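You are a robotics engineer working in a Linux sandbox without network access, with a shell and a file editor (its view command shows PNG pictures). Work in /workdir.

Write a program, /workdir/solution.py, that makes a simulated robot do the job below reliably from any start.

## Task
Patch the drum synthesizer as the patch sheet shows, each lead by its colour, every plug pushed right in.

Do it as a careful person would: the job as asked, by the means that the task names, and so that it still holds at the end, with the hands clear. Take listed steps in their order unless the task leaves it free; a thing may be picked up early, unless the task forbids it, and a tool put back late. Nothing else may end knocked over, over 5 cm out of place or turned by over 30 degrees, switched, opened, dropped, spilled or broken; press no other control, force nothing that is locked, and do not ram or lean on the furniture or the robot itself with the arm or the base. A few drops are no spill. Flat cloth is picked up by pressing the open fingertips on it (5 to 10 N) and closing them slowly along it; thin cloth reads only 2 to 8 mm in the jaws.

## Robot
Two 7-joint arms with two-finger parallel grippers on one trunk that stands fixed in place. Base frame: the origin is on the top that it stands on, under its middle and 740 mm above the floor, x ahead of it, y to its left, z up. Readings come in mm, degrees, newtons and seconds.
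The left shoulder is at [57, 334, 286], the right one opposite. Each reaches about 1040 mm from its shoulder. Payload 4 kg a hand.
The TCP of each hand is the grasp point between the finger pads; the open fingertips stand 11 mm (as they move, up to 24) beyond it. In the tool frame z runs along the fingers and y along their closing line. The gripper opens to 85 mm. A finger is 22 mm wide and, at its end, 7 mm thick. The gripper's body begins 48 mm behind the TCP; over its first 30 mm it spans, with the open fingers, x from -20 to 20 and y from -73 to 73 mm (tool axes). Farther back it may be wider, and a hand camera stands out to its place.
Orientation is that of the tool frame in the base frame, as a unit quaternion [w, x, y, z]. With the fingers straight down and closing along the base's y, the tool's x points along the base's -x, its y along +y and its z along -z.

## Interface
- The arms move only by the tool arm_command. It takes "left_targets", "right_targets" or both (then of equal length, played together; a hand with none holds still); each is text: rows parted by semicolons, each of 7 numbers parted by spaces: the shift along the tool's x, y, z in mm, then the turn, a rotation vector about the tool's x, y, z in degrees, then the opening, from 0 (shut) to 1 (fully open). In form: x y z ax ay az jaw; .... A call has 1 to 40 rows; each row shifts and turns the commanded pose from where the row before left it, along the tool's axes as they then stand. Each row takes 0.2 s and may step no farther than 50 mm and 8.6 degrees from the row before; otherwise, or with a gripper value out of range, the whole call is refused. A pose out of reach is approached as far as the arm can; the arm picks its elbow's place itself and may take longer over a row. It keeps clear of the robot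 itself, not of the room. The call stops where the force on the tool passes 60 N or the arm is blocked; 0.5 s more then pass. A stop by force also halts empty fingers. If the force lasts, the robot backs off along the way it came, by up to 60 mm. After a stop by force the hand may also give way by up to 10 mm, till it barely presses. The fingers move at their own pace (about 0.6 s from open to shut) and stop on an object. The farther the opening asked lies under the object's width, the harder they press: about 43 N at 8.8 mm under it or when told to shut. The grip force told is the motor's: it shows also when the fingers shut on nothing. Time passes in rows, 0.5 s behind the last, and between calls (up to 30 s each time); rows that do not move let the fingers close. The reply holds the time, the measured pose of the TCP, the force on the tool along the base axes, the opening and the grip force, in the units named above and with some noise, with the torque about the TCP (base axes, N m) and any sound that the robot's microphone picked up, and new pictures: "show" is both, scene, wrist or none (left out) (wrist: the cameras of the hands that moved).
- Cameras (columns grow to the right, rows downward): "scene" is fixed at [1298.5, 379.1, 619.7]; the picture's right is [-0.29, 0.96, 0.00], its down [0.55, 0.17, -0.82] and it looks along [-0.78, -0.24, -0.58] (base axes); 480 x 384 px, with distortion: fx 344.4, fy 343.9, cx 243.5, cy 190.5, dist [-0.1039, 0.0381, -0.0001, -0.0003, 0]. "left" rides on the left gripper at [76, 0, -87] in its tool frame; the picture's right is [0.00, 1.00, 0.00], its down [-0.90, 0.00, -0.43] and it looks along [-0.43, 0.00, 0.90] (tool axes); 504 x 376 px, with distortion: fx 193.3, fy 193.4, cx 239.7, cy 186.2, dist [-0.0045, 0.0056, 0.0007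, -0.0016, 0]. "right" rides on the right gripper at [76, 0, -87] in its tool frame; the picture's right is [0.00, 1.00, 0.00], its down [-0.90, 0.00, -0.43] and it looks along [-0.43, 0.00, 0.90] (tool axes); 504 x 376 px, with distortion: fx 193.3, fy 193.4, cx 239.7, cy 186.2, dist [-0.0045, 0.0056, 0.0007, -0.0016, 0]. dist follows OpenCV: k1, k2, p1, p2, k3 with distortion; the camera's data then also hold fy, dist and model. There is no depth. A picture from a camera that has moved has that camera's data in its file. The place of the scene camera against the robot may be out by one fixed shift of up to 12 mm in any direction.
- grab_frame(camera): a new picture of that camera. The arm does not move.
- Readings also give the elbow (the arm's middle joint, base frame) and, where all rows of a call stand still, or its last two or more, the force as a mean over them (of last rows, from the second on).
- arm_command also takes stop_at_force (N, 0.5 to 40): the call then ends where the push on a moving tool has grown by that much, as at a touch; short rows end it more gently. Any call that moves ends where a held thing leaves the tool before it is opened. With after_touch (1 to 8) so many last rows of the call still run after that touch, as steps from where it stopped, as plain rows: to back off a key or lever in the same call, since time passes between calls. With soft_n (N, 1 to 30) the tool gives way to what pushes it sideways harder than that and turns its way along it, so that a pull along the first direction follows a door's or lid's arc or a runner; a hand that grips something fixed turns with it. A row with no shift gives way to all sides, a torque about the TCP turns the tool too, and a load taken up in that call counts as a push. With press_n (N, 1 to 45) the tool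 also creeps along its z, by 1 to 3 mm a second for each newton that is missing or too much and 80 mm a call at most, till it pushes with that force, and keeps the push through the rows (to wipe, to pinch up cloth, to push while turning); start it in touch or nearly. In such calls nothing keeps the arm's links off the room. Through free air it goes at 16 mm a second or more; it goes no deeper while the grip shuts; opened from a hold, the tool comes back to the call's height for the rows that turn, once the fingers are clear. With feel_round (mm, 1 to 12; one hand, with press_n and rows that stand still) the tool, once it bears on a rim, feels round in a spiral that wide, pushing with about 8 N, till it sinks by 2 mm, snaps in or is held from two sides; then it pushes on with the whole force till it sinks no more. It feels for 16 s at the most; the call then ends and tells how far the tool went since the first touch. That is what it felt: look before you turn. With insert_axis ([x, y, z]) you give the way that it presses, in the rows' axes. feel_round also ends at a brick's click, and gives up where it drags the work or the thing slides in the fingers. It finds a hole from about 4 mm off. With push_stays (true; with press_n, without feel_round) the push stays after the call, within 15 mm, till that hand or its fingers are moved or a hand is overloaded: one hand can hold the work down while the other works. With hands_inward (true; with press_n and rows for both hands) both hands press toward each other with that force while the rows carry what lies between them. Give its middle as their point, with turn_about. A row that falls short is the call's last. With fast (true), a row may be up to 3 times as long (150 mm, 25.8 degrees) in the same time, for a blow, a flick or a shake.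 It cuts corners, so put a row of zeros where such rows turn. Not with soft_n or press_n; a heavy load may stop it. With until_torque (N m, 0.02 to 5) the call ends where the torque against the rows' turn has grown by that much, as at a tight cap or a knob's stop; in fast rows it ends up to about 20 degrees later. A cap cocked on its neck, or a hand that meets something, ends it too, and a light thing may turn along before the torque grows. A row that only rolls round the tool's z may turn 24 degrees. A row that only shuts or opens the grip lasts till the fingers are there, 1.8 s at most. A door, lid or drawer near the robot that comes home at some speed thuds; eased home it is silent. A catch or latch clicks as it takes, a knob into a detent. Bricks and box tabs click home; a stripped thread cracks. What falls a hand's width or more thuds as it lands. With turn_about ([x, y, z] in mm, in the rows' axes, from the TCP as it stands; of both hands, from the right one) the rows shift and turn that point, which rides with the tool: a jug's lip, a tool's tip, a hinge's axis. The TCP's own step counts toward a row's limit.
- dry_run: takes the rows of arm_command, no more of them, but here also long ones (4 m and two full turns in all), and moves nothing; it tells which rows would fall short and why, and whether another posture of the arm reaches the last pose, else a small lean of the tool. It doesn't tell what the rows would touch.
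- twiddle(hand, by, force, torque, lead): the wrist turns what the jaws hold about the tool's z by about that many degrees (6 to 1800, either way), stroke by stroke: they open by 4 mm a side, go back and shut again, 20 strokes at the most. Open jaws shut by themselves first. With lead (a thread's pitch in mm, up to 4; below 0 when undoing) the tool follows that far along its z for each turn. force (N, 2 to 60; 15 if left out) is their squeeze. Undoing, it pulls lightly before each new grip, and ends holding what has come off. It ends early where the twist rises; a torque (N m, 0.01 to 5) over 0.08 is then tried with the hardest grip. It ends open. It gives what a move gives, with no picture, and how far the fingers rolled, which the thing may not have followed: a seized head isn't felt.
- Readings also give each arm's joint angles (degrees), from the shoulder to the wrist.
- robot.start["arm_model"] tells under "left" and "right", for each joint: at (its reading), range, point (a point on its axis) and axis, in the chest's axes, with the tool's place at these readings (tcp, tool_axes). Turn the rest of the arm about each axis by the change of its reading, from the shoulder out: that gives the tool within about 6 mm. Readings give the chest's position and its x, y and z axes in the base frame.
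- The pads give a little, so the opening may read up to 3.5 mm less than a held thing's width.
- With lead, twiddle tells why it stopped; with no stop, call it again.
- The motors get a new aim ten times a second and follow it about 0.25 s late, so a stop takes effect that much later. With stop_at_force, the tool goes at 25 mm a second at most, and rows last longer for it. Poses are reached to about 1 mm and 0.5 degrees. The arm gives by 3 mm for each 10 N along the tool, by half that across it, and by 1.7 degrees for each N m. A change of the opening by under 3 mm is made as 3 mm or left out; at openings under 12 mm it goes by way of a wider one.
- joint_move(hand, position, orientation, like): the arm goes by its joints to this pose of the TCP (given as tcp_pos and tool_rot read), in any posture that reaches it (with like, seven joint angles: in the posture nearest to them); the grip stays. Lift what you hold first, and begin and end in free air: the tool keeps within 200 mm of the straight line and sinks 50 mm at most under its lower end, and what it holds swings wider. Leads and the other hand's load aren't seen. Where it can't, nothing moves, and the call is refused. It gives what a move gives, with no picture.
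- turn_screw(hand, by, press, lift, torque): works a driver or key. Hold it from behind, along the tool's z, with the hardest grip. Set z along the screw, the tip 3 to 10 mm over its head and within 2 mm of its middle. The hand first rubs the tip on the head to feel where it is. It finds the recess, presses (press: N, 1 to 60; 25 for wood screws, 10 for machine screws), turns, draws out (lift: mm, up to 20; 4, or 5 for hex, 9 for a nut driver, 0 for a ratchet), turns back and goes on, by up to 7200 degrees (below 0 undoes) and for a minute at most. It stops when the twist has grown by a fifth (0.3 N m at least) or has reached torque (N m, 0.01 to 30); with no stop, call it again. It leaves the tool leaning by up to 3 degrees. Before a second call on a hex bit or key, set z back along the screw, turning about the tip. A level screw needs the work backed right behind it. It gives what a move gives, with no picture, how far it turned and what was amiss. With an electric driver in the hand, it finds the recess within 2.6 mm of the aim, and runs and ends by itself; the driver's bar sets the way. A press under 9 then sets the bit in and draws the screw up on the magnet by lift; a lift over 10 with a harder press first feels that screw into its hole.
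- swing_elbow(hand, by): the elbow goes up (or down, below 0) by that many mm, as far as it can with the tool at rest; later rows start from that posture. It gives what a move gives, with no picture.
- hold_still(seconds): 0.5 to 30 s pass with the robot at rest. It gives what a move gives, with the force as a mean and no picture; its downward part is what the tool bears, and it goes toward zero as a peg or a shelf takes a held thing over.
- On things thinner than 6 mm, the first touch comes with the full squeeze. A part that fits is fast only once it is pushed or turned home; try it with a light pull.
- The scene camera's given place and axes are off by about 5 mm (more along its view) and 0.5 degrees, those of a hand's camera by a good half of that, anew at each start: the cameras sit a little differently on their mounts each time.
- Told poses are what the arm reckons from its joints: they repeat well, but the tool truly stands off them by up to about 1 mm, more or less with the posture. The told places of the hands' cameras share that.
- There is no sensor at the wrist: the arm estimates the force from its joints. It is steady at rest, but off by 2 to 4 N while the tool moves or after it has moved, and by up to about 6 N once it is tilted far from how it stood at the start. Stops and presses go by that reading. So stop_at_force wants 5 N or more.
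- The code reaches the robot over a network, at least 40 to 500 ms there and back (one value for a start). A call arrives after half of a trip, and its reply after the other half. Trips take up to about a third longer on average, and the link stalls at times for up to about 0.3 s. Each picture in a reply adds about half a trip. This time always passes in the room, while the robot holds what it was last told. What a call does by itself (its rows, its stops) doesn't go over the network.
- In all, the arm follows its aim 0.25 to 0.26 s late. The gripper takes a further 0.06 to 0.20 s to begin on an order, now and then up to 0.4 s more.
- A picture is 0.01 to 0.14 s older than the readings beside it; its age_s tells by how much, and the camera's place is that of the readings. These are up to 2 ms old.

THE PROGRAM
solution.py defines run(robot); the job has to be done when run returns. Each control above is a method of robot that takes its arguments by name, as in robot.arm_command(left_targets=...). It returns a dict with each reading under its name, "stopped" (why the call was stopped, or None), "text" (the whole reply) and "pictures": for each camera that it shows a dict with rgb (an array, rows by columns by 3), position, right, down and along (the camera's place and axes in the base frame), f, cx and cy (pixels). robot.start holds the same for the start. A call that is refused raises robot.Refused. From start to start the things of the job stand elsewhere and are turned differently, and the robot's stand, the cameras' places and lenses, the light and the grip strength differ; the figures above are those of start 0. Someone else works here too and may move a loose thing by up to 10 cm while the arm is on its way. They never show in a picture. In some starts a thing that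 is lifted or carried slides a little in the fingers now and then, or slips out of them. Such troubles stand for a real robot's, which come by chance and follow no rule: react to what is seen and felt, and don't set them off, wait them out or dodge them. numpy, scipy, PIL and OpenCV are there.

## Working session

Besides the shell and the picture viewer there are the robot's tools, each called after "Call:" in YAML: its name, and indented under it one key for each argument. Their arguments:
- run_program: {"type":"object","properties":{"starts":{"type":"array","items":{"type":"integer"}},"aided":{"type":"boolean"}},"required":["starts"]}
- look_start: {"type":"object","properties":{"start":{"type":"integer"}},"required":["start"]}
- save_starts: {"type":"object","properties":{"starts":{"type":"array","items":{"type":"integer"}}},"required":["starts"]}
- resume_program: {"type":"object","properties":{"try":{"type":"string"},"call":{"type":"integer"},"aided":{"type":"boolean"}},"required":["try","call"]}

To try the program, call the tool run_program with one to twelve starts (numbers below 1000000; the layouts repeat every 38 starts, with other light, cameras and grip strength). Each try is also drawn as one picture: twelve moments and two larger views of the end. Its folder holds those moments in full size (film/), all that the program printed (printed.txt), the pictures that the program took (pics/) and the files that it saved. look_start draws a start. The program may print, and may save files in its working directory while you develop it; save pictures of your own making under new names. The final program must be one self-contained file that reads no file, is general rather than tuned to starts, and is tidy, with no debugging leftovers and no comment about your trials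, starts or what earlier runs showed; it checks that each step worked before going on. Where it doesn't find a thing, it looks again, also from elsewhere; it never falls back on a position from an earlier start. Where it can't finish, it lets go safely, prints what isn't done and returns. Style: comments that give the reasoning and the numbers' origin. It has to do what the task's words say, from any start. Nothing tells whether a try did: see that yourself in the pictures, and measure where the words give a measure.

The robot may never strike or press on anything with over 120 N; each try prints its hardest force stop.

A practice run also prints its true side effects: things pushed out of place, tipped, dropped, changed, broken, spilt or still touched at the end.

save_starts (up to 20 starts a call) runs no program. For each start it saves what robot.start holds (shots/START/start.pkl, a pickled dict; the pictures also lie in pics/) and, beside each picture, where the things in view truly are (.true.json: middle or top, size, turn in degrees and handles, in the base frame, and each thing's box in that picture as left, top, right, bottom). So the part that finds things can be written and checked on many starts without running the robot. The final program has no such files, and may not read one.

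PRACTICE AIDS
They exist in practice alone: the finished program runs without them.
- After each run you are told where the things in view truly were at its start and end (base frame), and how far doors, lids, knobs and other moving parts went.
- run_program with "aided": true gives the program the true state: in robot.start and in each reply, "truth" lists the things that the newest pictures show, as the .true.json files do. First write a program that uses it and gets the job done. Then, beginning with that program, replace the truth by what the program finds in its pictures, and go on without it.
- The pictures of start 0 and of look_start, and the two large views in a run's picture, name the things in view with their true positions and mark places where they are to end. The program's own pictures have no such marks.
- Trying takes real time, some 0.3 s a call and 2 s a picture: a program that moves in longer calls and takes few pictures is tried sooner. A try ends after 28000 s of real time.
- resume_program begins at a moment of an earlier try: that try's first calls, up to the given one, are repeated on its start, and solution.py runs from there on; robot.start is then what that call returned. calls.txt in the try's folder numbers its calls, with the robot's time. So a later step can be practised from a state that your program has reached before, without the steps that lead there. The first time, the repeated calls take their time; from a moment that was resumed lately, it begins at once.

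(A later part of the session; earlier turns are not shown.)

```bash
cd /workdir; cat src/40_leads.py
```

```text
# ---------------------------------------------------------------------------
# The leads. A plug is a chrome pin, a coloured barrel and a black strain
# relief; sizes and colours were measured in calibrated, balanced pictures.
# ---------------------------------------------------------------------------

PIN, BARREL, RELIEF = 30.0, 28.0, 10.0
PIN_RADIUS, RADIUS, RELIEF_RADIUS = 3.1, 7.0, 4.4
LEAD_COLOURS = {'red': (195, 62, 52), 'blue': (50, 80, 150), 'yellow': (240, 195, 45),
                'green': (55, 125, 55), 'purple': (110, 55, 150), 'white': (235, 228, 212)}
WOOD, DARK_WOOD, BOARD_COLOUR = (180, 135, 80), (90, 50, 30), (120, 97, 78)


class Plug(namedtuple('Plug', 'middle axis')):
    """The middle of the barrel and the direction of the pin."""

    @property
    def tip(self):
        return self.middle + self.axis * (BARREL / 2 + PIN)

    @property
    def tail(self):
        return self.middle - self.axis * (BARREL / 2 + RELIEF)

    def in_tool(self, p, R):
        return Plug((self.middle - p) @ R, self.axis @ R)

    def in_base(self, p, R):
        return Plug(p + R @ self.middle, R @ self.axis)

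    @property
    def lowest(self):
        """The height of the lowest point: of the tip, or of a rim of the barrel."""
        rise = self.axis[..., 2]
        rim = -BARREL / 2 * np.abs(rise) - RADIUS * np.sqrt(1 - rise ** 2)
        return self.middle[..., 2] + np.minimum(rim, (BARREL / 2 + PIN - PIN_RADIUS) * rise - PIN_RADIUS)

    def distance(self, points):
        end = self.axis * (BARREL / 2 - RADIUS / 2)
        return np.minimum(segment_distance(points, self.middle - end, self.middle + end) - RADIUS,
                          segment_distance(points, self.tail, self.tip) - PIN_RADIUS)


class Find(namedtuple('Find', 'score plug view')):
    """What may be a loose plug. One in clear view scores 4 to 6, anything else under 3.8."""

    @property
    def sure(self):
        return self.score > 3.8


def hue(rgb):
    """Two log colour ratios, which shade hardly changes."""
    return tints(np.asarray(rgb, np.float32))[..., 1:] / np.float32((2, 3))


def ramp(value, none, full):
    return np.clip((value - none) / (full - none), 0, 1)


def colourness(rgb, colour):
    """From 0 to 1, how much nearer each pixel is to a lead's colour than to any other."""
    rivals = [value for name, value in LEAD_COLOURS.items() if name != colour] + [WOOD, DARK_WOOD]
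    if colour != 'white':
        rivals += [BOARD_COLOUR, *MODULE_COLOURS]
    hues = hue(rgb)
    own, *others = [np.linalg.norm(hues - hue(value), axis=-1) for value in [LEAD_COLOURS[colour]] + rivals]
    share = ramp(np.min(others, 0) - own, -0.3, 0.3)
    return share * ramp(rgb.mean(-1), 90, 160) if colour == 'white' else share


def darkness(rgb):
    return ramp(rgb.max(-1), 120, 60)


def read_patch(view, sheet):
    """The two jacks of each colour, from the dots on the sheet's drawing."""
    span = np.arange(-7.0, 7.5)
    disc = np.hypot(*np.meshgrid(span, span)) <= 7
    rgb = view.rgb * white_balance([view], sheet)
    patch = {}
    for jack in JACKS:
        grid = sheet.grid(span + jack[0] * JACK_PITCH[0], span + jack[1] * JACK_PITCH[1])
        if view.sample(view.seen, grid).min() < 0.5:
            raise Trouble('a part of the sheet is hidden')
        # Another lead's line may cross a dot, but covers less than half of it.
        dot = view.sample(rgb, grid)
        share, colour = max((colourness(dot, colour)[disc].mean(), colour) for colour in LEAD_COLOURS)
        if share > (0.7 if colour == 'white' else 0.4):
            patch.setdefault(colour, []).append(jack)
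    if not patch or any(len(jacks) != 2 for jacks in patch.values()):
        raise Trouble('the dots on the sheet do not pair up')
    return patch


def plug_layers(view, colour):
    """A picture prepared for Outlines: its log colours; and how much a pixel or one beside
    it has the colour, how dark it is, whether it is seen, and how much it has the colour itself."""
    own = colourness(view.rgb, colour)
    return (np.dstack([np.log(view.rgb + 25), view.seen]),
            np.dstack([cv2.dilate(own, np.ones((3, 3))), darkness(view.rgb), view.seen, own]))


class Outlines:
    """Many poses of a plug, and how well one picture bears each of them out."""

    def __init__(self, view, layers, plugs):
        self.view, self.layers, self.plugs = view, layers, plugs
        sight = plugs.middle - view.position
        self.pixel = np.linalg.norm(sight, axis=1)[:, None, None] / view.lens['f']
        self.sight = unit(sight)[:, None]
        self.side = unit(np.cross(plugs.axis[:, None], self.sight))
        self.ahead = np.cross(self.sight, self.side)        # along the axis as the picture shows it
        self.near = np.cross(plugs.axis[:, None], self.side)

    def at(self, along, across=0.0):
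        along, across = (a.ravel()[:, None] for a in np.broadcast_arrays(along, across))
        return self.plugs.middle[:, None] + along * self.plugs.axis[:, None] + across * self.side

    def arc(self, toward, degrees, count):
        angles = np.radians(np.linspace(-degrees, degrees, count))[:, None]
        return np.sin(angles) * self.side + np.cos(angles) * toward

    def contrast(self, points, outward):
        """How much the picture changes across an outline, and whether it is seen there."""
        inner, outer = (self.view.sample(self.layers[0], points + outward * self.pixel * k) for k in (-0.9, 0.9))
        step = inner[..., :3] - outer[..., :3]
        # A change of colour tells more than one of brightness, which shadows make too.
        return np.linalg.norm(step - 0.6 * step.mean(-1, keepdims=True), axis=-1), inner[..., 3] * outer[..., 3]

    def relief(self):
        return self.view.sample(self.layers[1], self.at(-BARREL / 2 - np.linspace(4, RELIEF - 2, 3), [[-1], [1]]))

    def lying(self):
        """The features of a loose plug: its outline, its barrel's colour and its dark relief.
        Each counts above 0 where it is there, below 0 where it is not, and 0 where it is hidden."""
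        def edge(points, outward, coloured):
            step, seen = self.contrast(points, outward)
            weight = 0.25 + 0.75 * self.view.sample(self.layers[1], points)[..., 0] if coloured else 1.0
            return np.mean((weight * step / (step + 0.18) - 0.25) * seen, 1)

        half, features = BARREL / 2, []
        facing = np.sum(self.plugs.axis[:, None] * self.sight, 2, keepdims=True)
        for sign, neck in ((-1, RELIEF_RADIUS), (1, PIN_RADIUS)):
            # On an end that faces the camera, the colour goes on to the pin or relief.
            rim = self.arc(self.near, 45, 5) * np.where(sign * facing < 0, neck, RADIUS)
            features += [
                edge(self.at(np.linspace(2 - half, half - 2, 9), sign * RADIUS), sign * self.side, True),
                edge(self.at(sign * half) + rim, sign * self.ahead, True),
                edge(self.at(half + np.linspace(3, PIN - 4, 9), sign * PIN_RADIUS), sign * self.side, False)]
        fill = self.view.sample(self.layers[1], self.at(np.linspace(3 - half, half - 3, 6), [[-3.5], [3.5]]))
        relief = self.relief()
        return np.array(features + [np.mean((fill[..., 0] - 0.6) * fill[..., 2], 1),
                                    np.mean((relief[..., 1] - 0.6) * relief[..., 2], 1)])

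    def held(self):
        """The score of a plug in the fingers. Their shade spoils its colour, so only edges count;
        the barrel's rims and the pin's round end tell how far it has slid and turned."""
        def edge(points, outward):
            step, _ = self.contrast(points, outward)
            return np.mean(step / (step + 0.15), 1)

        half, tip = BARREL / 2, self.arc(self.ahead, 70, 9)
        score = self.relief()[..., 1].mean(1) + edge(self.at(half + PIN - PIN_RADIUS) + tip * PIN_RADIUS, tip)
        for along, degrees, radius in ((half, 60, RADIUS), (-half, 45, RADIUS), (-half, 40, RELIEF_RADIUS)):
            score += edge(self.at(along) + self.arc(self.near, degrees, 7) * radius, self.ahead)
        for sign in (-1, 1):
            score += 0.5 * edge(self.at(np.linspace(2 - half, half - 2, 9), sign * RADIUS), self.side)
            score += edge(self.at(half + np.linspace(8, PIN - 4, 9), sign * PIN_RADIUS), self.side)
        return score

    def standing(self):
        """The score of a plug in a jack, by the outlines that tell its height: its foot and its shoulder."""
        def edge(points, outward):
            step, seen = self.contrast(points, outward)
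            own = self.view.sample(self.layers[1], points - 1.2 * outward * self.pixel)[..., 3]
            return np.mean(own * step / (step + 0.25) * seen, 1)

        foot, shoulder, relief = self.at(BARREL / 2), self.at(-BARREL / 2), self.relief()
        return (edge(foot + self.arc(self.near, 60, 7) * RADIUS, self.ahead)
                + edge(shoulder + self.arc(self.near, 40, 5) * RELIEF_RADIUS, -self.ahead)
                + 0.5 * edge(shoulder + self.arc(-self.near, 75, 6)[:, [0, 1, 4, 5]] * RADIUS, -self.ahead)
                + 0.5 * np.mean(relief[..., 1] * relief[..., 2], 1))


def best_near(guess, frame, spread, score, count):
    """The plug near a guess that scores best, as a batch of one.

    frame holds three directions: along the guess, and two across it. spread
    tells how far the guess may be off along them (mm), and how far it may point
    off toward the last two (degrees). Ever narrower clouds of poses are tried,
    each drawn round the best of the one before. score is given their offsets
    too, in units of the spread.
    """
    def plugs(x):
        return Plug(guess.middle + x[:, :3] @ frame, unit(guess.axis + np.radians(x[:, 3:]) @ frame[1:]))

    random = np.random.default_rng(0)
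    mean, cover = np.zeros(5), np.diag(np.square(spread))
    for share in (1, 2.5, 4, 5, 5, 7, 7, 7, 7):
        x = random.multivariate_normal(mean, cover, int(count / share))
        best = x[np.argsort(score(plugs(x), x / spread))[-30:]]
        mean, cover = best.mean(0), 1.3 * np.cov(best.T) + 0.1 * cover
    return plugs(mean[None])


def fit_plug(views, colour, guess, frame, spread, ground=None):
    """The loose plug near a guess that the views bear out best, and the evidence in each.
    Where the height of the ground is given, a plug that rests on it is preferred."""
    layers = [plug_layers(view, colour) for view in views]

    def evidence(plugs):
        return np.array([Outlines(view, layer, plugs).lying() for view, layer in zip(views, layers)])

    def score(plugs, offsets):
        over = 0 if ground is None else plugs.lowest - ground
        return (evidence(plugs).sum((0, 1)) - 0.02 * np.sum(offsets ** 2, 1)
                - np.maximum(-0.15 * over, 0.04 * np.minimum(over, 8)))

    best = best_near(guess, frame, spread, score, 1500)
    return Plug(best.middle[0], best.axis[0]), evidence(best)[..., 0]


def fit_held(views, colour, guess):
    """The plug in the fingers, from views in the tool frame.

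    Flat pads let it slide and turn between them, but hardly across them. It
    mostly sits as it was taken, yet a pull on its cord can turn it far.
    """
    layers = [plug_layers(view, colour) for view in views]
    closing = np.array([0.0, 1.0, 0.0])

    def score(plugs, offsets):
        return (np.mean([Outlines(view, layer, plugs).held() for view, layer in zip(views, layers)], 0)
                - 0.06 * np.sum(np.log1p(offsets ** 2 * (2, 2, 4, 2, 20)), 1))

    frame = np.array([guess.axis, closing, np.cross(guess.axis, closing)])
    best = best_near(guess, frame, (4, 1.1, 2.7, 2, 11), score, 5000)
    return Plug(best.middle[0], best.axis[0])


def convincing(evidence, least):
    """A plug in clear view scores 2 to 3; a cord, a print or a shadow mostly under 1.2."""
    return evidence.sum() > least and evidence[-2] > 0.1


def level_frame(plug):
    """Along a plug, level across it, and up across it."""
    side = unit(np.cross(UP, plug.axis))
    return np.array([plug.axis, side, np.cross(plug.axis, side)])


def locate_plug(views, colour, guess, ground):
    """A loose plug, and the evidence in each view, from a guess that fits the first one.

    A single view hardly shows how near a plug is, or how far its cord lifts its tail.
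    """
    sight = unit(guess.middle - views[0].position)
    side = unit(np.cross(sight, guess.axis))
    frame = np.array([np.cross(side, sight), side, sight])
    floor = ground(guess.middle)
    plug, evidence = fit_plug(views, colour, guess, frame, (2, 2, 10, 5, 15), floor)
    if len(views) > 1:
        plug, evidence = fit_plug(views, colour, plug, frame, (1.5, 1, 3, 3, 6), floor)
    return plug._replace(middle=plug.middle + UP * max(floor - plug.lowest, 0)), evidence


def search_plugs(view, colour, ground, lowest=0.0):
    """The plugs of a colour that lie in one picture on ground of at least a height, as Finds.

    A filter shaped like a plug is run over a top view, which is laid on the
    heights that ground gives. Its peaks are then put to the test of locate_plug.
    """
    cell = 2.0
    span = np.arange(-150, 151) * cell
    grid = plane_grid(view.position * (1, 1, 0), heading(0), heading(90), span, span)
    grid[..., 2] = ground(grid) + RADIUS
    seen = view.sample(view.seen, grid)
    own = view.sample(colourness(view.rgb, colour), grid) * seen
    dark = view.sample(darkness(view.rgb), grid) * seen
    offsets = plane_grid(np.zeros(3), heading(0), heading(90), *[np.arange(-22, 23) * cell] * 2)

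    def area(yaw, first, last, inner, outer):
        along, across = offsets @ heading(yaw), np.abs(offsets @ heading(yaw + 90))
        mask = (along >= first) & (along <= last) & (across >= inner) & (across <= outer)
        return mask.astype(np.float32) / mask.sum()

    yaws, half, scores = np.arange(0, 360, 10), BARREL / 2, []
    for yaw in yaws:
        barrel = area(yaw, 2 - half, half - 2, 0, RADIUS - 1.5)
        flanks = area(yaw, -half, half, RADIUS + 2, RADIUS + 7)
        relief = area(yaw, -half - RELIEF + 1, -half - 2, 0, 2.5)
        pin = area(yaw, half + 2, half + 20, 0, 2.5)
        cord = area(yaw, -half - RELIEF - 16, -half - RELIEF - 2, 0, 2)
        scores.append(cv2.filter2D(own, -1, barrel - 0.7 * flanks - 0.3 * relief + 0.3 * cord)
                      + cv2.filter2D(dark, -1, 0.5 * relief - 0.25 * pin - 0.25 * flanks))
    score, direction = np.max(scores, 0), yaws[np.argmax(scores, 0)]
    peaks = np.argwhere((score == cv2.dilate(score, np.ones((7, 7)))) & (score > 0.8) & (grid[..., 2] > lowest))
    finds = []
    for at in sorted(map(tuple, peaks), key=lambda at: -score[at])[:5]:
        plug, evidence = locate_plug([view], colour, Plug(grid[at], heading(direction[at])), ground)
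        if convincing(evidence[0], 1.1) and all(np.linalg.norm(plug.middle - find.plug.middle) > 10 for find in finds):
            # The pale edges of the panel and the sheet pass for white more easily.
            finds.append(Find(2 * score[at] + evidence.sum() - 0.9 * (colour == 'white'), plug, view))
    return sorted(finds, key=lambda find: -find.score)
```

```bash
cd /workdir; sed -n 1,400p src/60_job.py
```

```text
# ---------------------------------------------------------------------------
# The job
# ---------------------------------------------------------------------------

HIGH_Z = 400.0                      # a move by the joints, which may sink by 50, stays clear here
CLEAR_Z = 325.0                     # here the fingertips pass over a loop that stands upright
CARRY_Z = 190.0                     # lower, so that the lead's other plug is dragged less
HOVER = 80.0                        # a pin this far over the panel shows above most cords
LOOK_OPENING = 50.0
PRESS_OPENING = 10.5                # the fingers pass the relief and bear on the barrel's shoulder
ENTRY_PUSH = 12.0                   # N; more would turn the plug in the fingers where it misses
HOME_PUSH, HARDEST_PUSH = 45.0, 55.0    # N; the most that press_n gives, and just under the arm's own stop
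GIVE = np.array([0.15, 0.15, 0.3])  # mm per N of a hand that points down, as the interface tells
DETENT = 16.0                       # the depth at which the jack's spring meets the pin
PROUD = 2.0                         # a cord under the barrel leaves it 4 mm proud


class Job:
    """The arm nearer to the synthesizer does the work; the other one stands aside."""

    def __init__(self, robot):
        self.robot = robot
        readings = dict(robot.start)
        self.hand, self.idle = (Arm(robot, name, readings) for name in ('left', 'right'))
        self.room = None
        self.patch = {}             # colour: its two jacks
        self.whereabouts = {}       # colour: where to look first for its loose plugs
        self.tried = []             # where a plug was reached for, and by which of its parts
        self.setbacks = Counter()   # colour: the steps that seated no plug
        self.entry_yaws = {}        # jack: the turn of the hand that entered its plug
        self.home = {}              # jack: how proud its plug felt, once it was right in
        self.holding = None         # the colour and the grasp of the plug in the fingers

    @property
    def panel(self):
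        return self.room.panel

    @property
    def front(self):
        return self.panel.yaw - 90

    def open_jacks(self, colour):
        return [jack for jack in self.patch[colour] if jack not in self.room.seated]

    # ----- getting about -----

    def move(self, *poses, step=48.0):
        """Follows a path: by feel where a pull on a cord would drag the synthesizer."""
        hand = self.hand
        path = trace([hand.pose, *map(hand.unwound, poses)], step, 8.0)
        tethered = self.holding and self.room.anchors(self.holding[0])
        risky = [bool(tethered) or self.room.among_loops(pose) for pose in [hand.pose, *path]]
        for by_feel, legs in itertools.groupby(zip(path, risky, risky[1:]), lambda leg: leg[1] or leg[2]):
            stretch = [leg[0] for leg in legs]
            if not by_feel:
                hand.go(*stretch)
            elif not hand.feel(*stretch):
                raise Snag('something holds the hand back')

    def route(self, goal, height, via=()):
        """A clear way up, across and down that the arm can follow, or None."""
        hand = self.hand
        stops = [hand.pose, *map(hand.unwound, [*via, goal])]
        for z in height + np.arange(4) * 60:
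            path = [stop.at_height(max(z, stop.p[2])) for stop in stops] + stops[-1:]
            if self.room.clear(trace(path, 30, 10), hand.opening, nudge=RADIUS):
                return path if hand.reaches(*path) else None
        return None

    def come_down(self, path):
        """Follows a route with the elbow raised for its last leg, to pass over the sheet."""
        self.move(*path[:-1])
        self.hand.lift_elbow()
        self.move(path[-1])

    def empty_route(self, goal):
        """An empty hand goes over the loops rather than through them."""
        middle = trace([self.hand.pose, self.hand.unwound(goal)])
        crossing = any(self.room.among_loops(pose.at_height(max(pose.p[2], CARRY_Z))) for pose in middle[2:-2])
        return crossing and self.route(goal, CLEAR_Z) or self.route(goal, CARRY_Z - 40)

    def withdraw(self):
        """Rises out of the cords. One that has caught is given slack and shaken off."""
        hand = self.hand
        for swing, tilt in ((40, -20), (-80, 35), (90, -35), (-120, 20), (70, 0)):
            low = hand.pose.moved(UP * 30)
            # Over a far jack the wrist has to lean toward the robot to get up so high.
            out = heading(hand.outward(low.p))
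            leaning = np.clip(low.pitch + 25 * np.sign(out @ heading(low.yaw)), -40, 60)
            tops = [Pose(low.at_height(max(CLEAR_Z, low.p[2])).p - out * back, low.yaw, pitch)
                    for back in (0, 30, 60, 100, 150) for pitch in (low.pitch, leaning)]
            top = next((top for top in tops if self.room.clear([top], hand.opening) and hand.reaches(low, top)), low)
            try:
                return self.move(low, top)
            except Snag:
                if not hand.stopped_by_force:
                    raise Trouble('the arm cannot rise in this posture') from None
                here = hand.pose
                slack = here.moved(0.3 * (self.panel.middle - here.p)).at_height(max(here.p[2] - 50, PANEL_Z + 75))
                note('  hooked', here.p, hand.force)
                hand.feel(slack, slack._replace(yaw=here.yaw + swing, pitch=np.clip(here.pitch + tilt, -35, 35)))
        self.move(hand.pose.at_height(CLEAR_Z))

    def look_from(self, *stands):
        """A picture from the first place, yaw and pitch of the camera that can be reached, or None."""
        self.hand.opening = FULL_OPENING
        for stand in stands:
            pose = Pose.placing(CAMERA, *stand)
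            if self.room.passes_sheet(self.hand.forearm(pose)) and (path := self.empty_route(pose)):
                self.come_down(path)
                return self.hand.picture()
        return None

    # ----- the survey -----

    def scene(self):
        view = View('scene', self.robot.grab_frame(camera='scene')['pictures']['scene'])
        view.hide(self.hand.parts() + self.idle.parts())
        return view

    def find_panel(self, view):
        """Finds the synthesizer roughly, and brings one arm over it and the other out of the way."""
        _, panel = search_panel(view, (500, 0), 600, range(0, 360, 4), 4)
        if panel is None:
            raise Trouble('the synthesizer is not in view')
        self.room = Room(panel)
        self.hand, self.idle = sorted((self.hand, self.idle),
                                      key=lambda arm: np.linalg.norm(arm.shoulder - panel.middle))
        aside = self.idle.shoulder + (420, 220 * np.sign(self.idle.shoulder[1]), 120)
        self.idle.call(self.idle.rows_along([self.idle.pose._replace(p=aside)]))
        if not self.hand.unfold(Pose.placing(CAMERA, panel.place(50, 60, 400), self.front - 90, 15)):
            raise Trouble('the synthesizer is out of reach')

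    def calibrate(self):
        """Fixes the panel's pose and the camera's mount from views at several angles."""
        hand, side = self.hand, self.front - 90
        view = self.look_from((self.panel.place(84, 60, 290), side, 15))
        score, panel = search_panel(view or hand.picture(), self.panel.middle, 130, self.panel.yaw + np.arange(-12, 12.1), 2)
        if score < 0.4:
            raise Trouble('the synthesizer is not where it seemed to be')
        self.room = Room(panel)
        views = [view, self.look_from((panel.place(-50, 60, 230), side, -20)),
                 self.look_from((panel.place(84, 40, 270), self.front, 20))]
        views = [view for view in views if view]
        for reach in (8, 3.5):
            sightings = [(view, jacks) for view in views if len(jacks := spot_jacks(view, panel, reach)) >= 4]
            if len(sightings) < 2:
                raise Trouble('the jacks were seen in too few pictures')
            panel, mount, miss = adjust(panel, sightings, MOUNT_ERROR)
        if miss > 0.6:
            raise Trouble('the pictures of the panel do not agree')
        self.room = Room(panel)
        hand.mount, hand.gains = hand.mount + mount, hand.gains * white_balance(views, panel)
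        note('panel', score, panel.origin, panel.yaw, mount, miss)

    def read_sheet(self):
        looks = [functools.partial(self.look_from, (self.panel.place(u, 0, z), self.front, -25))
                 for u, z in ((-220, 380), (-170, 340))]
        for look in (looks[0], self.scene, looks[1], self.scene):
            view = look()
            score, sheet = search_sheet(view, self.panel) if view else (0, None)
            if score > 0.5:
                with contextlib.suppress(Trouble):
                    self.room.sheet, self.patch = sheet, read_patch(view, sheet)
                    return
        raise Trouble('the patch sheet could not be read')

    def survey(self):
        view = View('scene', self.robot.start['pictures']['scene'])
        for attempt in range(3):
            for arm in (self.hand, self.idle):
                # Even after the 50 mm that a move by the joints may sink, this is above the sheet.
                arm.call(arm.rows_along([arm.pose.at_height(max(arm.p[2], 380 + 40 * attempt))]))
            try:
                self.find_panel(self.scene() if attempt else view)
                self.calibrate()
                return self.read_sheet()
            except Trouble as trouble:
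                note('survey', trouble)
                if attempt == 2:
                    raise

    def follow_panel(self, view, target=None):
        """Sets the panel right by its empty jacks, for it may have been shifted; tells whether it could.

        Three jacks fix it anywhere. Where it stands as before, two will do, or the one aimed at.
        """
        empty = [jack for jack in JACKS if jack not in self.room.seated]

        def sightings():
            near = spot_jacks(view, self.panel, 4, empty)
            yield self.panel, near, 3
            yield self.panel, spot_jacks(view, self.panel, 12, empty), 3
            yield self.panel, near, 1 if target in near else 2
            _, found = search_panel(view, self.panel.middle, 130, self.panel.yaw + np.arange(-40, 41, 2), 3)
            yield found, found and spot_jacks(view, found, 8, empty) or {}, 3

        for guess, jacks, least in sightings():
            if len(jacks) >= least:
                panel, _, miss = adjust(guess, [(view, jacks)])
                note('  follow', len(jacks), target in jacks, self.room.board.local(panel.middle)[:2] - DRAWING_MIDDLE, panel.yaw - self.room.board.yaw, miss)
                if miss < 0.6:
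                    self.room.panel = panel
                    return True
        note('  follow failed')
        return False

    # ----- finding plugs -----

    def plugs_in(self, view, colour):
        """What may be loose plugs of a colour, beside the synthesizer or on it."""
        room = self.room
        view.hide([room.sheet.corners, room.block(KNOBS)])
        view.hide([room.block(((u - 9, v - 9, PANEL_Z), (u + 9, v + 9, PANEL_Z + BARREL + RELIEF)))
                   for u, v in (JACK_PITCH * jack for jack in room.seated)])
        beside = copy.copy(view)
        beside.seen = view.seen.copy()
        beside.hide([room.block(CASE)])
        finds = search_plugs(beside, colour, room.ground)
        return finds if finds and finds[0].sure else finds + search_plugs(view, colour, room.ground, PANEL_Z)

    def overlook(self, u, v):
        """A picture from above a place. A far place needs a hand that leans back more."""
        return self.look_from(*[(self.panel.place(u, v - pitch - 25, 280), self.front, pitch) for pitch in (20, 35, 50)])

    def look_across(self, plug):
        """A picture of a plug's side, which shows how it slopes; best from away from the case."""
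        side = level_frame(plug)[1]
        sights = [sign * side * 150 - UP * height for height in (220, 270) for sign in (1, -1)]
        sights.sort(key=lambda sight: -sight[2] - np.linalg.norm((plug.middle - sight - self.panel.middle)[:2]) / 10)
        # The camera looks 25 degrees behind the fingers, which hide the picture's lower part.
        return self.look_from(*[
            (plug.middle - sight, self.front, np.degrees(np.arctan2(sight @ self.panel.front, -sight[2])) + 15)
            for sight in sights])

    def take_stock(self):
        """Notes where the leads lie, from a picture on each side of the synthesizer."""
        for place in ((330, 0), (-200, 110)):
            if view := self.overlook(*place):
                view.hide([self.room.block(CASE)])
                for colour in self.patch:
                    known = self.room.lying.setdefault(colour, [])
                    if len(known) < 2:
                        known += [find.plug for find in self.plugs_in(view, colour) if find.sure][:2 - len(known)]
        self.whereabouts = {colour: np.mean([plug.middle for plug in plugs], 0)
                            for colour, plugs in self.room.lying.items() if plugs}
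        note('stock', {c: [self.panel.local(p.middle)[:2].round().tolist() for p in P] for c, P in self.room.lying.items()})

    def confirm(self, colour, finds):
        """Measures finds with a second picture; gives the plugs that are sure, or that both pictures bear out."""
        views = [view for view in (finds[0].view, self.look_across(finds[0].plug)) if view]
        fits = [locate_plug(views, colour, find.plug, self.room.ground) for find in finds]
        note('  seen', colour, [(round(float(f.score), 1), self.panel.local(p.middle).round(), round(wrap(yaw_of(p.axis) - self.front)), round(np.degrees(np.arcsin(-p.axis[2]))), e.sum(1)) for f, (p, e) in zip(finds, fits)])
        return [plug for find, (plug, evidence) in zip(finds, fits) if find.sure or convincing(evidence.mean(0), 1.2)]

    def find(self, colour):
        """Looks for the loose plugs of a lead, first where they last were. What is doubtful has to wait."""
        self.room.lying[colour] = []
        middle = self.panel.local(self.whereabouts.get(colour, self.panel.middle))[:2]
        places = [(-170, 110), (330, 20), (84, 70), (-170, -30), (330, -130), (300, 150), (84, 190), (-330, 110)]
        places.sort(key=lambda place: np.linalg.norm(place - middle))
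        # A seated lead has drawn its other plug nearer.
        places.insert(0, np.clip(middle, (-150 if self.room.anchors(colour) else -230, -130), (340, 150)))
        doubtful = []
        for place in places:
            view = self.overlook(*place)
            finds = self.plugs_in(view, colour) if view else []
            if sure := [find for find in finds if find.sure]:
                return self.confirm(colour, sure[:len(self.open_jacks(colour))])
            doubtful += finds
        for find in sorted(doubtful, key=lambda find: 0.5 * self.tries_at(find.plug.middle) - find.score)[:6]:
            if plugs := self.confirm(colour, [find]):
                return plugs
        raise Trouble(f'no loose {colour} plug is in sight')

    # ----- taking and laying down -----

    def fitting(self, grasps, plug, least_bite, nudge=0.0):
        """The grasps in which the hand can come straight down onto a plug."""
        room = self.room
        for grasp in grasps:
            grasp = grasp.deepest(plug, room.ground)
            pose = grasp.pose(plug)
            if (grasp.bite >= least_bite and room.clear(trace([pose.moved(UP * 60), pose], 10)[::-1], grasp.opening, plug, nudge)
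                    and room.clear([pose.moved(UP * 60)], LOOK_OPENING, plug)
                    and room.passes_sheet(self.hand.forearm(pose))):
                yield grasp

    def yaws_for(self, held, jack, source):
        """The turns of the hand in which it can enter a plug, best first.

        The hand has to lean toward the robot to reach, but its last joint ends
        short of straight toward it. With a lead's second plug it stays on the side
        that this comes from, or it would be wound into the cord. With the first it
        takes the left, to which it turns least from the way that leads are laid out:
        the longer turn would draw the cord, and the other plug, behind the case.
        """
        place = self.panel.jack(jack)
        side = source - place if self.room.anchors(self.colour_of(jack)) else -self.panel.right
        outward, ranked = self.hand.outward(place), []
        for sign, swing in itertools.product((-1, 1), range(80, 160, 15)):
            pose = upright(held, place - UP * (DETENT + 5), outward + sign * swing)
            if self.room.clear([pose], RELEASE_OPENING, nudge=RADIUS):
                turning = abs(sign * swing - wrap(yaw_of(side) - outward))
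                ranked.append((abs(swing - 120) + 0.4 * turning - 3 * self.room.cord_clearance(pose), pose.yaw))
        return [yaw for _, yaw in sorted(ranked)]

    def direct_grasps(self, plug, jack, nudge):
        """The grasps from which a plug can go into its jack, best first."""
        grasps = [Grasp(lean, skew) for lean in (63, 58, 53, 48, 44) for skew in (0, 10, -10, 20, -20, 28, -28)]
        grasps.sort(key=lambda grasp: abs(grasp.skew) - 1.5 * grasp.lean)
        return (grasp for grasp in self.fitting(grasps, plug, 5.5, nudge)
                if self.yaws_for(grasp.held(), jack, plug.middle))

    def staging_grasps(self, plug, handle, nudge):
        """The grasps that will do to lay a plug elsewhere."""
        grasps = [Grasp(lean, skew, flipped, handle) for lean in (0, 20, 40)[:3 if handle == 'barrel' else 2]
                  for flipped in (False, True) for skew in (0, 15, -15, 28, -28)]
        grasps.sort(key=lambda grasp: abs(grasp.skew) + abs(grasp.lean - 20) / 4)
        return self.fitting(grasps, plug, 2.5, nudge)

    def tries_at(self, place, way=None):
        return sum(np.linalg.norm(place - where) < 20 for where, how in self.tried if way in (None, how))

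    def plan(self, plugs, jack):
        """Chooses a plug, whether it goes straight to the jack, a grasp, and the way there.

        A plug that lies badly is laid elsewhere first, by whichever part of it
        is free. What has been tried at one place comes last there.
        """
        ways = [('direct', 0), ('direct', 2.5)] + [(handle, nudge) for nudge in (0, 3, 7) for handle in HANDLES]
        choices = sorted(itertools.product(ways, plugs), key=lambda choice: self.tries_at(choice[1].middle, choice[0][0]))
        self.hand.opening = LOOK_OPENING
        for (way, nudge), plug in choices:
            grasps = self.direct_grasps(plug, jack, nudge) if way == 'direct' else self.staging_grasps(plug, way, nudge)
            for grasp in itertools.islice(grasps, 10):
                pose = grasp.pose(plug)
                path = self.empty_route(pose.moved(UP * 60))
                # A few degrees are kept in hand for what the last look may change.
                if path and self.hand.reaches(*path, *[pose._replace(yaw=pose.yaw + swing) for swing in (-6, 6)]):
                    self.tried.append((plug.middle, way))
                    note('  plan', way, nudge, grasp)
                    return plug, way == 'direct', grasp, path
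        raise Trouble('no plug can be taken')

    def take(self, colour, plug, grasp, path):
        """Goes over a plug, looks again in case it was moved, and takes it up; gives the bite."""
        hand, room = self.hand, self.room
        self.come_down(path)
        seen, evidence = fit_plug([hand.picture()], colour, plug, level_frame(plug), (3, 3, 0.1, 5, 0.1))
        note('take', colour, self.panel.local(seen.middle), seen.axis * 100, seen.middle - plug.middle, evidence.sum(1))
        if not convincing(evidence[0], 0.8):
            raise Trouble('the plug is no longer where it was')
        room.lying[colour] = [seen if other is plug else other for other in room.lying[colour]]
        grasp = grasp.deepest(seen, room.ground)
        pose = grasp.pose(seen)
        if room.gap(pose.to_base(hand_points(round(grasp.opening))), seen, 2 * RADIUS) < -3:
            raise Trouble('there is no room for the hand')
        hand.opening = grasp.opening
        self.move(pose.moved(UP * 45), pose.moved(UP * 24), step=20)
        hand.feel(pose, step=5)
        grasp = grasp._replace(bite=grasp.bite - (hand.p - pose.p)[2])
        if grasp.bite < 1:
            raise Trouble('the hand did not get down')
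        hand.set_fingers(0)
        note('  grip', hand.width, hand.reading('finger_force'), grasp.bite, hand.p - pose.p, hand.force)
        self.holding = colour, grasp
        room.lying[colour] = []
        self.check_grip()
        self.move(hand.pose.moved(UP * 70), step=25)
        self.check_grip()
        return grasp.bite

    def gripping(self):
        """Beside a thin part the fingers may have caught the barrel's end, which will do."""
        return HANDLES[self.holding[1].handle][1] - 2.5 < self.hand.width < 2 * RADIUS + 2.5

    def check_grip(self):
        if not self.gripping():
            self.whereabouts[self.holding[0]] = self.hand.p
            self.let_go()
            raise Trouble('the plug is not in the fingers')

    def let_go(self):
        self.hand.set_fingers(max(self.hand.width + 6, RELEASE_OPENING))
        self.holding = None

    def slacken(self, path):
        """Goes back a little along a path on which the held lead has caught."""
        self.check_grip()
        self.hand.feel(self.hand.pose.moved(unit((path[0].p - self.hand.p) * (1, 1, 0) + UP) * 30))

    def free_spots(self, colour):
        """Places to lay a plug of a lead, best near the hand and where it came from, and not yet tried."""
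        room, anchors, spots = self.room, self.room.anchors(colour), []
        for u, v in itertools.product((-150, -175, -200, -230, -260, 310, 340, 375), range(-60, 160, 30)):
            place = self.panel.place(u, v)
            # A seated lead draws its plug back and turns it, unless it points away already.
```

```bash
cd /workdir; sed -n 401,769p src/60_job.py
```

```text
            axis = unit((place - anchors[0]) * (1, 1, 0)) if anchors else self.panel.front
            spot = Plug(np.r_[place[:2], room.ground(place) + RADIUS], axis)
            if (all(np.linalg.norm(spot.tail - anchor) < CORD - 70 for anchor in anchors)
                    and room.gap(np.linspace(spot.tip, spot.tail, 8)) > 20):
                spots.append(spot)
        near = np.array([self.hand.p, self.whereabouts[colour]])
        return sorted(spots, key=lambda spot: np.linalg.norm((spot.middle - near)[:, :2], axis=1).mean()
                      + 150 * self.tries_at(spot.middle))

    def lay_down(self):
        """Lays the held plug where it can be taken the right way, even if it slides back a little."""
        (colour, grasp), hand = self.holding, self.hand
        spots, snagged = self.free_spots(colour), []
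        for (spare, lean), spot in itertools.product(((25, 53), (10, 48), (0, 44), (0, 0)), spots):
            if len(snagged) == 3 or any(np.linalg.norm(spot.middle - place) < 80 for place in snagged):
                continue
            recoiled = spot._replace(middle=spot.middle - spare * spot.axis)
            level = next(self.fitting([grasp._replace(skew=0)], spot, 0), None)
            if not (level and any(self.fitting([Grasp(lean)], recoiled, 0))):
                continue
            pose = level.pose(spot)
            # A plug that has turned in the fingers may stand out below them by most of its length.
            if path := self.route(pose.moved(UP * 55), max(hand.p[2], 90)):
                note('  lay', self.panel.local(spot.middle), wrap(yaw_of(spot.axis) - self.front), spare)
                try:
                    self.come_down(path)
                except Snag:
                    snagged.append(spot.middle)
                    self.slacken(path)
                    continue
                hand.feel(pose, step=5)
                self.let_go()
                self.whereabouts[colour] = spot.middle
                return self.move(hand.pose.moved(UP * 60), step=20)
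        # Where no place will do, it is lowered on the spot, so that it does not fall.
        way = trace([hand.pose, hand.pose.at_height(0)], 5)
        if way := list(itertools.takewhile(lambda pose: self.room.clear([pose], RELEASE_OPENING), way)):
            hand.feel(way[-1], step=5)
        self.whereabouts[colour] = hand.p
        self.let_go()
        raise Trouble('there is no free place to lay the plug')

    # ----- plugging in -----

    def carry(self, jack, held, yaws):
        """Brings the held plug upright over its jack; gives the turn of the hand."""
        hand, place = self.hand, self.panel.jack(jack)
        anchors, snags = self.room.anchors(self.holding[0]), 0
        for yaw in yaws:
            goal = hand.unwound(upright(held, place + UP * HOVER, yaw))
            # Passing the lead's seated plug on the wrong side would wind the cord round the hand.
            ways = [[]]
            for anchor, sign in itertools.product(anchors, (1, -1)):
                aside = anchor + unit(np.cross(UP, goal.p - hand.p)) * sign * 70
                ways.append([Pose(aside, *np.mean([hand.pose[1:], goal[1:]], 0))])
            ways.sort(key=lambda via: sum(winding([hand.pose, *via, goal], anchor) > 200 for anchor in anchors))
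            for height in (CARRY_Z, CARRY_Z + 60, CARRY_Z + 120):
                path = self.route(goal, height, ways[0])
                if snags > 4 or not (path and hand.reaches(*path, upright(held, place - UP * 40, yaw))):
                    break
                note('  carry', jack, yaw - hand.outward(place), height, len(ways[0]), [round(winding([hand.pose, *path], a)) for a in anchors])
                try:
                    self.move(*path, step=30)
                    return yaw
                except Snag:
                    snags += 1
                    self.slacken(path)
        raise Trouble('there is no way to the jack')

    def aim(self, jack, held, yaw):
        """Sees the jack and the held plug from two heights; gives the plug in the tool frame.

        Both are seen by the same camera, so that its errors cancel.
        """
        hand, (colour, grasp) = self.hand, self.holding
        views, found = [], False
        for height in (HOVER, HOVER / 2):
            if views:
                self.move(upright(held, self.panel.jack(jack) + UP * height, yaw), step=15)
            self.check_grip()
            view = hand.picture()
            found |= self.follow_panel(view, jack)
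            views.append(view.in_tool(hand.p, hand.R))
            held = fit_held(views, colour, grasp.held())
            note('  held', colour, held.middle - grasp.held().middle, held.tip - grasp.held().tip, upright(held, UP, 0).pitch - grasp.lean + 90)
            entered = upright(held, self.panel.jack(jack) - UP * DETENT, yaw)
            if self.room.gap(entered.to_base(hand_points(2 * RADIUS)), nudge=2 * RADIUS) < -2 or not hand.reaches(entered):
                raise Trouble('the plug has turned too far in the fingers')
        if not found:
            raise Snag('the jacks are hidden')
        return held

    def enter(self, jack, held, yaw, shift):
        """Feels the pin into the jack; gives how deep it went, or None if it missed."""
        hand, place = self.hand, self.panel.jack(jack)
        pose = upright(held, place + UP * 3 + heading(yaw) * shift, yaw)
        self.move(pose.moved(UP * 12), step=15)
        hand.feel(pose, step=5)
        self.check_grip()
        for push in (ENTRY_PUSH, 1.5 * ENTRY_PUSH):
            why = hand.call([STILL] * 2, press_n=push, feel_round=4, insert_axis=(-UP @ hand.R).tolist())
            depth, sank = (place - held.in_base(hand.p, hand.R).tip)[2], 'sank' in (why or '')
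            note('  entry', jack, pose.pitch, held.in_base(hand.p, hand.R).tip - place, turn_between(pose.R, hand.R), hand.force, hand.width, hand.heard, (why or '')[30:70])
            # A pin in the jack stops at the spring or snaps past it. Where the plug folds up in
            # the fingers instead, the hand sinks farther, and in silence.
            deepest = PIN + 4 if 'snap' in hand.heard else DETENT + 8 if sank else 0
            if not self.gripping() or DETENT - 3 < depth < deepest:
                return min(depth, PIN)
            if not (sank and 6 < depth < DETENT):
                break
        if not hand.feel(pose.moved(UP * HOVER), step=8):
            return DETENT
        if depth > DETENT + 8:
            raise Trouble('the plug has folded up in the fingers')
        return None

    def insert(self, jack):
        colour, grasp = self.holding
        held, source = grasp.held(), self.hand.p
        yaws = self.yaws_for(held, jack, source)
        # The camera is least sure of the pin's place along its own line of sight.
        for shift in (0, 0, 2.5, -2.5):
            yaw = self.carry(jack, held, yaws)
            with contextlib.suppress(Snag):
                held = self.aim(jack, held, yaw)
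                if (depth := self.enter(jack, held, yaw, shift)) is not None:
                    self.let_go()
                    self.room.seated[jack], self.entry_yaws[jack] = colour, yaw
                    return self.push_home(jack, yaw, PIN - depth)
            yaws = sorted(self.yaws_for(held, jack, source), key=lambda other: abs(other - yaw) < 20)
        raise Trouble('the pin does not find the jack')

    # ----- pushing home -----

    def astride(self, jack, yaw, height, shift=0.0, pitch=0.0):
        """The pose with a fingertip on each side of a jack, so high over the panel."""
        place = self.panel.jack(jack) + UP * height + heading(yaw) * shift
        return Pose.placing((0, 0, fingertip(PRESS_OPENING)), place, yaw, pitch)

    def height(self, over):
        """How high the fingertips are over the panel; over gives the poses astride a jack."""
        return self.hand.p[2] - over(0).p[2]

    def bear(self, force):
        """Changes the downward push to this force, and eases any that acts sideways."""
        hand = self.hand
        shift = (hand.force - UP * force) * GIVE
        hand.call([np.r_[shift @ hand.R / 3, 0, 0, 0]] * 3 + [STILL] * 2)

    def touch(self, over, proud, wait=0):
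        """Sets the fingertips on the shoulder of a plug that is about so proud, after
        leaving it alone for some seconds; gives how proud it is."""
        hand = self.hand
        for spare in (5, 10, 16):
            hand.set_fingers(RELEASE_OPENING)
            hand.feel(over(BARREL + max(proud, 0) + spare))
            hand.wait(wait if spare == 5 else 0)
            hand.set_fingers(PRESS_OPENING)
            # Fingers that stay wider apart have met the barrel or a cord.
            if hand.width < PRESS_OPENING + 2:
                hand.feel(over(BARREL - 7), step=2.5, patience=0)
                break
        note('  touch', self.height(over) - BARREL, spare, wait, hand.width, hand.force)
        return self.height(over) - BARREL

    def press(self, over):
        """Presses on the shoulder that the fingertips rest on; tells whether they did rest on one."""
        hand = self.hand
        if hand.width >= PRESS_OPENING + 2:
            return False
        # Shut on the relief, the fingertips cannot be wedged off the narrow shoulder.
        hand.set_fingers(0)
        if hand.width < 2 * RELIEF_RADIUS - 3:
            note('  no relief', hand.width)
            return False
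        hand.call([STILL] * 7, press_n=HOME_PUSH)
        note('  press', self.height(over) - BARREL, hand.width, (hand.p - over(0).p)[:2], hand.force, hand.heard)
        for _ in range(3):
            if self.height(over) > BARREL + 2.5 * PROUD:
                self.bear(HARDEST_PUSH)
                note('  boost', self.height(over) - BARREL, hand.width, hand.force, hand.heard, hand.readings['stopped'])
        self.bear(3)
        return True

    def comb(self, over, sign):
        """Sweeps the fingers along the panel past a plug, to push out a cord that lies under it."""
        hand = self.hand
        hand.feel(over(BARREL + 10))
        for start in (20, 13, 32):
            hand.feel(over(self.height(over), -sign * start))
            hand.feel(over(-3, -sign * start), step=5)
            level = max(self.height(over), 0) + 1.5
            # Fingers that have come down on another cord would pass over this one.
            if level < 3.3 or start == 32:
                break
            hand.go(over(level + 6, -sign * start))
        hand.go(over(level, -sign * start))
        hand.feel(over(level, sign * 14), step=3)
        note('  comb', sign, level, start, hand.force)
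        hand.feel(over(level), over(BARREL + 10))

    def push_home(self, jack, yaw, proud):
        """Presses an entered plug right in, combing in four directions if it stays proud.

        A loop that the hand has pushed aside leans on the pin, and the barrel takes it
        down. So such a cord mostly lies ahead of the hand, and seldom behind it.
        """
        hand, misses = self.hand, 0
        across = yaw + 90 * np.sign(wrap(hand.outward(self.panel.jack(jack)) - yaw))
        # Plugs that are right in feel alike to 0.5 mm, though all may be a millimetre off.
        usual = np.median(list(self.home.values()) or 0.5)
        rounds = (yaw, 0), (yaw, -1), (across, -1), (across, 1), (yaw, 1), (yaw, -1), (across, -1)
        for tolerance, (turned, sign) in zip(np.linspace(0.9, 1.8, len(rounds)), rounds):
            # The press itself gives by 17 mm; a far jack is reached with a slight lean.
            leans = (functools.partial(self.astride, jack, turned, pitch=pitch) for pitch in (0, -6, 6, -12, 12))
            over = next((over for over in leans if hand.reaches(over(BARREL + 30), over(0, -20), over(0, 20))), None)
            if over is None:
                continue
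            if sign and not misses and proud < 3 * PROUD:
                self.comb(over, sign)
            proud = self.touch(over, proud)
            # A cord under the barrel is pressed flat, but lifts it again: mostly within seconds.
            if proud > -5 and self.press(over):
                proud = self.touch(over, self.height(over) - BARREL, wait=12)
                if 0.4 < proud - usual < tolerance:
                    proud = self.touch(over, proud, wait=60)
            hand.set_fingers(RELEASE_OPENING)
            misses, proud = (misses + 1, 0) if proud <= -5 else (0, min(proud, PIN - DETENT))
            if misses == 2:
                self.unseat(jack)
                raise Trouble('the plug is not in its jack')
            if not misses and proud - usual < tolerance:
                self.home[jack] = proud
                break
        hand.feel(self.astride(jack, yaw, BARREL + 15))
        self.withdraw()

    def unseat(self, jack):
        self.whereabouts[self.room.seated.pop(jack)] = self.panel.middle
        self.home.pop(jack, None)

    def push_again(self, jack):
        """Returns to a plug from above, turned as when it was entered if that can be."""
        self.hand.opening = RELEASE_OPENING
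        for yaw in self.entry_yaws[jack] + np.array([0, 180, 45, -45, 90, -90]):
            if path := self.empty_route(self.astride(jack, yaw, BARREL + 70)):
                self.come_down(path)
                return self.push_home(jack, yaw, 2 * PROUD)
        raise Trouble('there is no way to the plug')

    def inspect(self):
        """Sees from several sides how high the plugs stand, for a cord may since have lifted one."""
        room, views, rises = self.room, [], np.arange(-1, 9.1, 0.5)
        self.hand.wait(60)
        for bearing in self.panel.yaw + np.array([210, 170, 70, 30]):
            # From here the plugs are seen about 45 degrees from above, and the hand is beside the loops.
            place = self.panel.middle + heading(bearing) * 190 + UP * 185
            with contextlib.suppress(Trouble):
                if view := self.look_from(*[(place, bearing + 180 + swing, 48) for swing in (0, -30, 30, -45, 45)]):
                    views.append(view)
        if not any(map(self.follow_panel, views)):
            raise Trouble('the jacks are hidden')
        sightings = [(view, jacks) for view in views if (jacks := spot_jacks(view, self.panel, 4))]
        room.panel = adjust(self.panel, sightings)[0]
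        for jack, colour in list(room.seated.items()):
            plugs = Plug(room.standing(jack).middle + np.outer(rises, UP), np.tile(-UP, (len(rises), 1)))
            score = sum(Outlines(view, plug_layers(view, colour), plugs).standing() for view in views)
            note('  inspect', jack, len(views), rises[score.argmax()], score[rises >= PROUD + 1].max() - score[rises < PROUD].max(), score.max(), sum(jack in jacks for _, jacks in sightings))
            if sum(jack in jacks for _, jacks in sightings) >= 2:
                self.unseat(jack)
            # Cords that cross a plug can make it seem proud by up to 0.06 of the score.
            elif score[rises >= PROUD + 1].max() > score[rises < PROUD].max() + 0.1:
                self.home.pop(jack, None)

    # ----- the whole -----

    def colour_of(self, jack):
        return next(colour for colour, jacks in self.patch.items() if jack in jacks)

    def plug_one(self, colour):
        """Brings one plug of a lead a step nearer to its jack."""
        # The nearer plug goes first, to the nearer jack, so that the other is dragged least.
        plugs = sorted(self.find(colour), key=lambda plug: np.linalg.norm(plug.middle - self.panel.middle))
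        self.room.lying[colour], self.whereabouts[colour] = plugs, plugs[-1].middle
        jack = min(self.open_jacks(colour), key=lambda jack: np.linalg.norm(self.panel.jack(jack) - plugs[0].middle))
        plug, direct, grasp, path = self.plan(plugs, jack)
        if self.take(colour, plug, grasp, path) > 4 and direct:
            self.insert(jack)
        else:
            self.lay_down()

    def recover(self):
        """Leaves the hand empty, clear of everything, and the arm in an easy posture."""
        hand = self.hand
        if self.holding:
            try:
                self.check_grip()
                self.lay_down()
            except (Trouble, self.robot.Refused) as trouble:
                note('  recover', trouble)
                self.let_go()
        # A move by the joints strays from the straight way, so it begins as high as can be, and never in a cord.
        with contextlib.suppress(Trouble, self.robot.Refused):
            self.withdraw()
            if hand.reaches(hand.pose.at_height(HIGH_Z)):
                self.move(hand.pose.at_height(HIGH_Z))
        if not hand.stopped_by_force:
            note('  unfold from', hand.p, hand.reading('joint angles'))
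            hand.unfold(Pose(self.panel.place(50, 60, HIGH_Z), self.front, 15))
            note('  unfolded', hand.p, hand.reading('joint angles'))

    def attempt(self, step, *arguments):
        """Tells whether a step got through; if not, the hand is made ready for the next."""
        try:
            if self.hand.contorted:
                self.recover()
            step(*arguments)
            return True
        except (Trouble, self.robot.Refused) as trouble:
            note('TROUBLE', *arguments, trouble)
            self.recover()
            return False

    def next_colour(self):
        """A lead that is begun is finished first. Those on the board come before those on the table."""
        def order(colour):
            u = self.panel.local(self.whereabouts.get(colour, self.panel.place(1000, 0)))[0]
            return self.setbacks[colour] // 5, len(self.open_jacks(colour)), u > 0, abs(u)

        todo = [colour for colour in self.patch if self.open_jacks(colour) and self.setbacks[colour] < 10]
        return min(todo, key=order, default=None)

    def prepare(self):
        self.survey()
        self.take_stock()

    def work(self):
        for _ in range(5):
            while colour := self.next_colour():
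                before = len(self.room.seated)
                self.attempt(self.plug_one, colour)
                if len(self.room.seated) > before:
                    self.tried.clear()
                else:
                    self.setbacks[colour] += 1
            seen = self.attempt(self.inspect)
            doubtful = [jack for jack in self.room.seated if jack not in self.home]
            if seen and not doubtful and not self.next_colour():
                break
            for jack in doubtful:
                self.attempt(self.push_again, jack)
        self.recover()

    def shortfalls(self):
        return [f'the {colour} plug in module {jack[0] + 1}, jack {jack[1] + 1} is '
                + ('not right in' if jack in self.room.seated else 'missing')
                for colour, jacks in self.patch.items() for jack in jacks if jack not in self.home]


def run(robot):
    job = Job(robot)
    try:
        job.prepare()
    except (Trouble, robot.Refused) as trouble:
        print(f'Nothing is patched: {trouble}.')
        return
    job.work()
    shortfalls = job.shortfalls()
    print(f'Not done: {"; ".join(shortfalls)}.' if shortfalls else 'Every lead is patched.')
```

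```bash
cd /workdir; ls; ls runs 2>/dev/null | tail -15; cat dev/rec.py; cat dev/n.sh; cat dev/lim.py
```

```text
__pycache__
b.sh
dev
mont.py
pics
runs
shots
solution.py
src
src_018
src_022
src_024
src_old1
start0
t1.py
t2.py
t3.py
t4.py
t5.py
tr.py
v
022_start28
022_start31
022_start4
022_start7
023_start4
024_start1
024_start10
024_start2
024_start28
024_start3
024_start31
024_start5
024_start6
024_start7
024_start8


import pickle as _pk, time as _tm, traceback as _tb, base64 as _b64, zlib as _zl
_R=[None]
def note(*a):
    def f(x):
        if isinstance(x,(float,np.floating)): return '%.2f'%x
        return str(x).replace('array','').replace('\n',' ').replace('np.float64','')
    r=_R[0];print('#%d %.0fs'%(r.n,r.t) if r else '',*[f(x) for x in a],flush=True)
class _Rec:
    def __init__(s,robot):
        s._r=robot;s.start=robot.start;s.Refused=robot.Refused;s._f=open('log.pkl','wb');s._put('start',{},robot.start);s.n=0;s.t=0;_R[0]=s
    def _put(s,n,k,r): _pk.dump((n,k,r),s._f);s._f.flush()
    def __getattr__(s,n):
        f=getattr(s._r,n)
        def g(**k):
            s.n+=1
            try: r=f(**k)
            except s.Refused as e: s._put(n,k,{'refused':str(e)});raise
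            s.t=r.get('time',s.t);s._put(n,k,r);return r
        return g
def _pan(p): return (p.origin.tolist(),float(p.yaw))
def _dump(j):
    r=j.room
    return dict(panel=_pan(r.panel),board=_pan(r.board),sheet=(r.sheet.origin.tolist(),float(r.sheet.yaw),float(r.sheet.lean)),seated=dict(r.seated),
      lying={c:[(p.middle.tolist(),p.axis.tolist()) for p in P] for c,P in r.lying.items()},tried=[(a.tolist(),b) for a,b in j.tried],
      patch=j.patch,where={c:p.tolist() for c,p in j.whereabouts.items()},setbacks=dict(j.setbacks),yaws={k:float(v) for k,v in j.entry_yaws.items()},home={k:float(v) for k,v in j.home.items()},
      arms=[(a.name,a.mount.tolist(),a.gains.tolist(),float(a.opening)) for a in (j.hand,j.idle)])
def _load(j,d):
    r=j.room=Room(Panel(*d['panel']));r.board=Panel(*d['board']);r.sheet=Sheet(*d['sheet']);r.seated=d['seated']
    r.lying={c:[Plug(np.array(a),np.array(b)) for a,b in P] for c,P in d['lying'].items()};j.tried=[(np.array(a),b) for a,b in d.get('tried',[])]
    j.patch=d['patch'];j.entry_yaws=d.get('yaws',{k:-140.0 for k in d['seated']});j.whereabouts={c:np.array(p) for c,p in d['where'].items()};j.setbacks.update(d.get('setbacks',{}));j.home=d['home'] if isinstance(d['home'],dict) else {k:-1.0 for k in d['home']}
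    for a,(n,m,g,o) in zip((j.hand,j.idle),d['arms']): a.mount=np.array(m);a.gains=np.array(g,np.float32);a.opening=o
_STATE=None
_plug_one=Job.plug_one
def _po(j,colour):
    open('states.txt','a').write('%d %s %r\n'%(_R[0].n,colour,_dump(j)));note('=== step',colour)
    return _plug_one(j,colour)
Job.plug_one=_po
_inspect=Job.inspect
def _in(j):
    open('states.txt','a').write('%d %s %r\n'%(_R[0].n,'inspect',_dump(j)));note('=== inspect')
    return _inspect(j)
Job.inspect=_in
_prep=Job.prepare
Job.prepare=lambda j:_load(j,_STATE) if _STATE else _prep(j)
_run=run
def run(robot):
    np.set_printoptions(precision=1,suppress=True,linewidth=250)
    import sys,io
    out=sys.stdout;sys.stdout=open('notes.txt','w')
    t=_tm.time();c=_tm.process_time()
    try: _run(_Rec(robot))
    except Exception: print(_tb.format_exc())
    finally:
        sys.stdout.close();sys.stdout=out;lines=open('notes.txt').read().splitlines()
        print(sum('TROUBLE' in l for l in lines),'troubles;',' / '.join(l for l in lines if not l.startswith('#'))[-400:],'; real %.0f cpu %.0f'%(_tm.time()-t,_tm.process_time()-c))
#!/bin/bash
# n.sh run first last [exclude-regex]
awk -v a=$2 -v b=$3 '{n=substr($1,2)+0} n>=a&&n<=b' runs/$1/notes.txt | grep -v -E "${4:-elbow}" | sed -e 's/, dtype=float32//g' -e 's/stopped in row . (left hand): //' -e 's/; the commanded pose is now the measured one//' -e 's/(left hand): //' -e 's/the force on the tool changed by as much/F/' -e 's/it sank and bears again, or is held from two sides/sank/' -e 's/  */ /g' | cut -c1-${5:-200}
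_nc=Job.next_colour
Job.next_colour=lambda j:_nc(j) if len(j.room.seated)<2 and sum(j.setbacks.values())<2 else None
```

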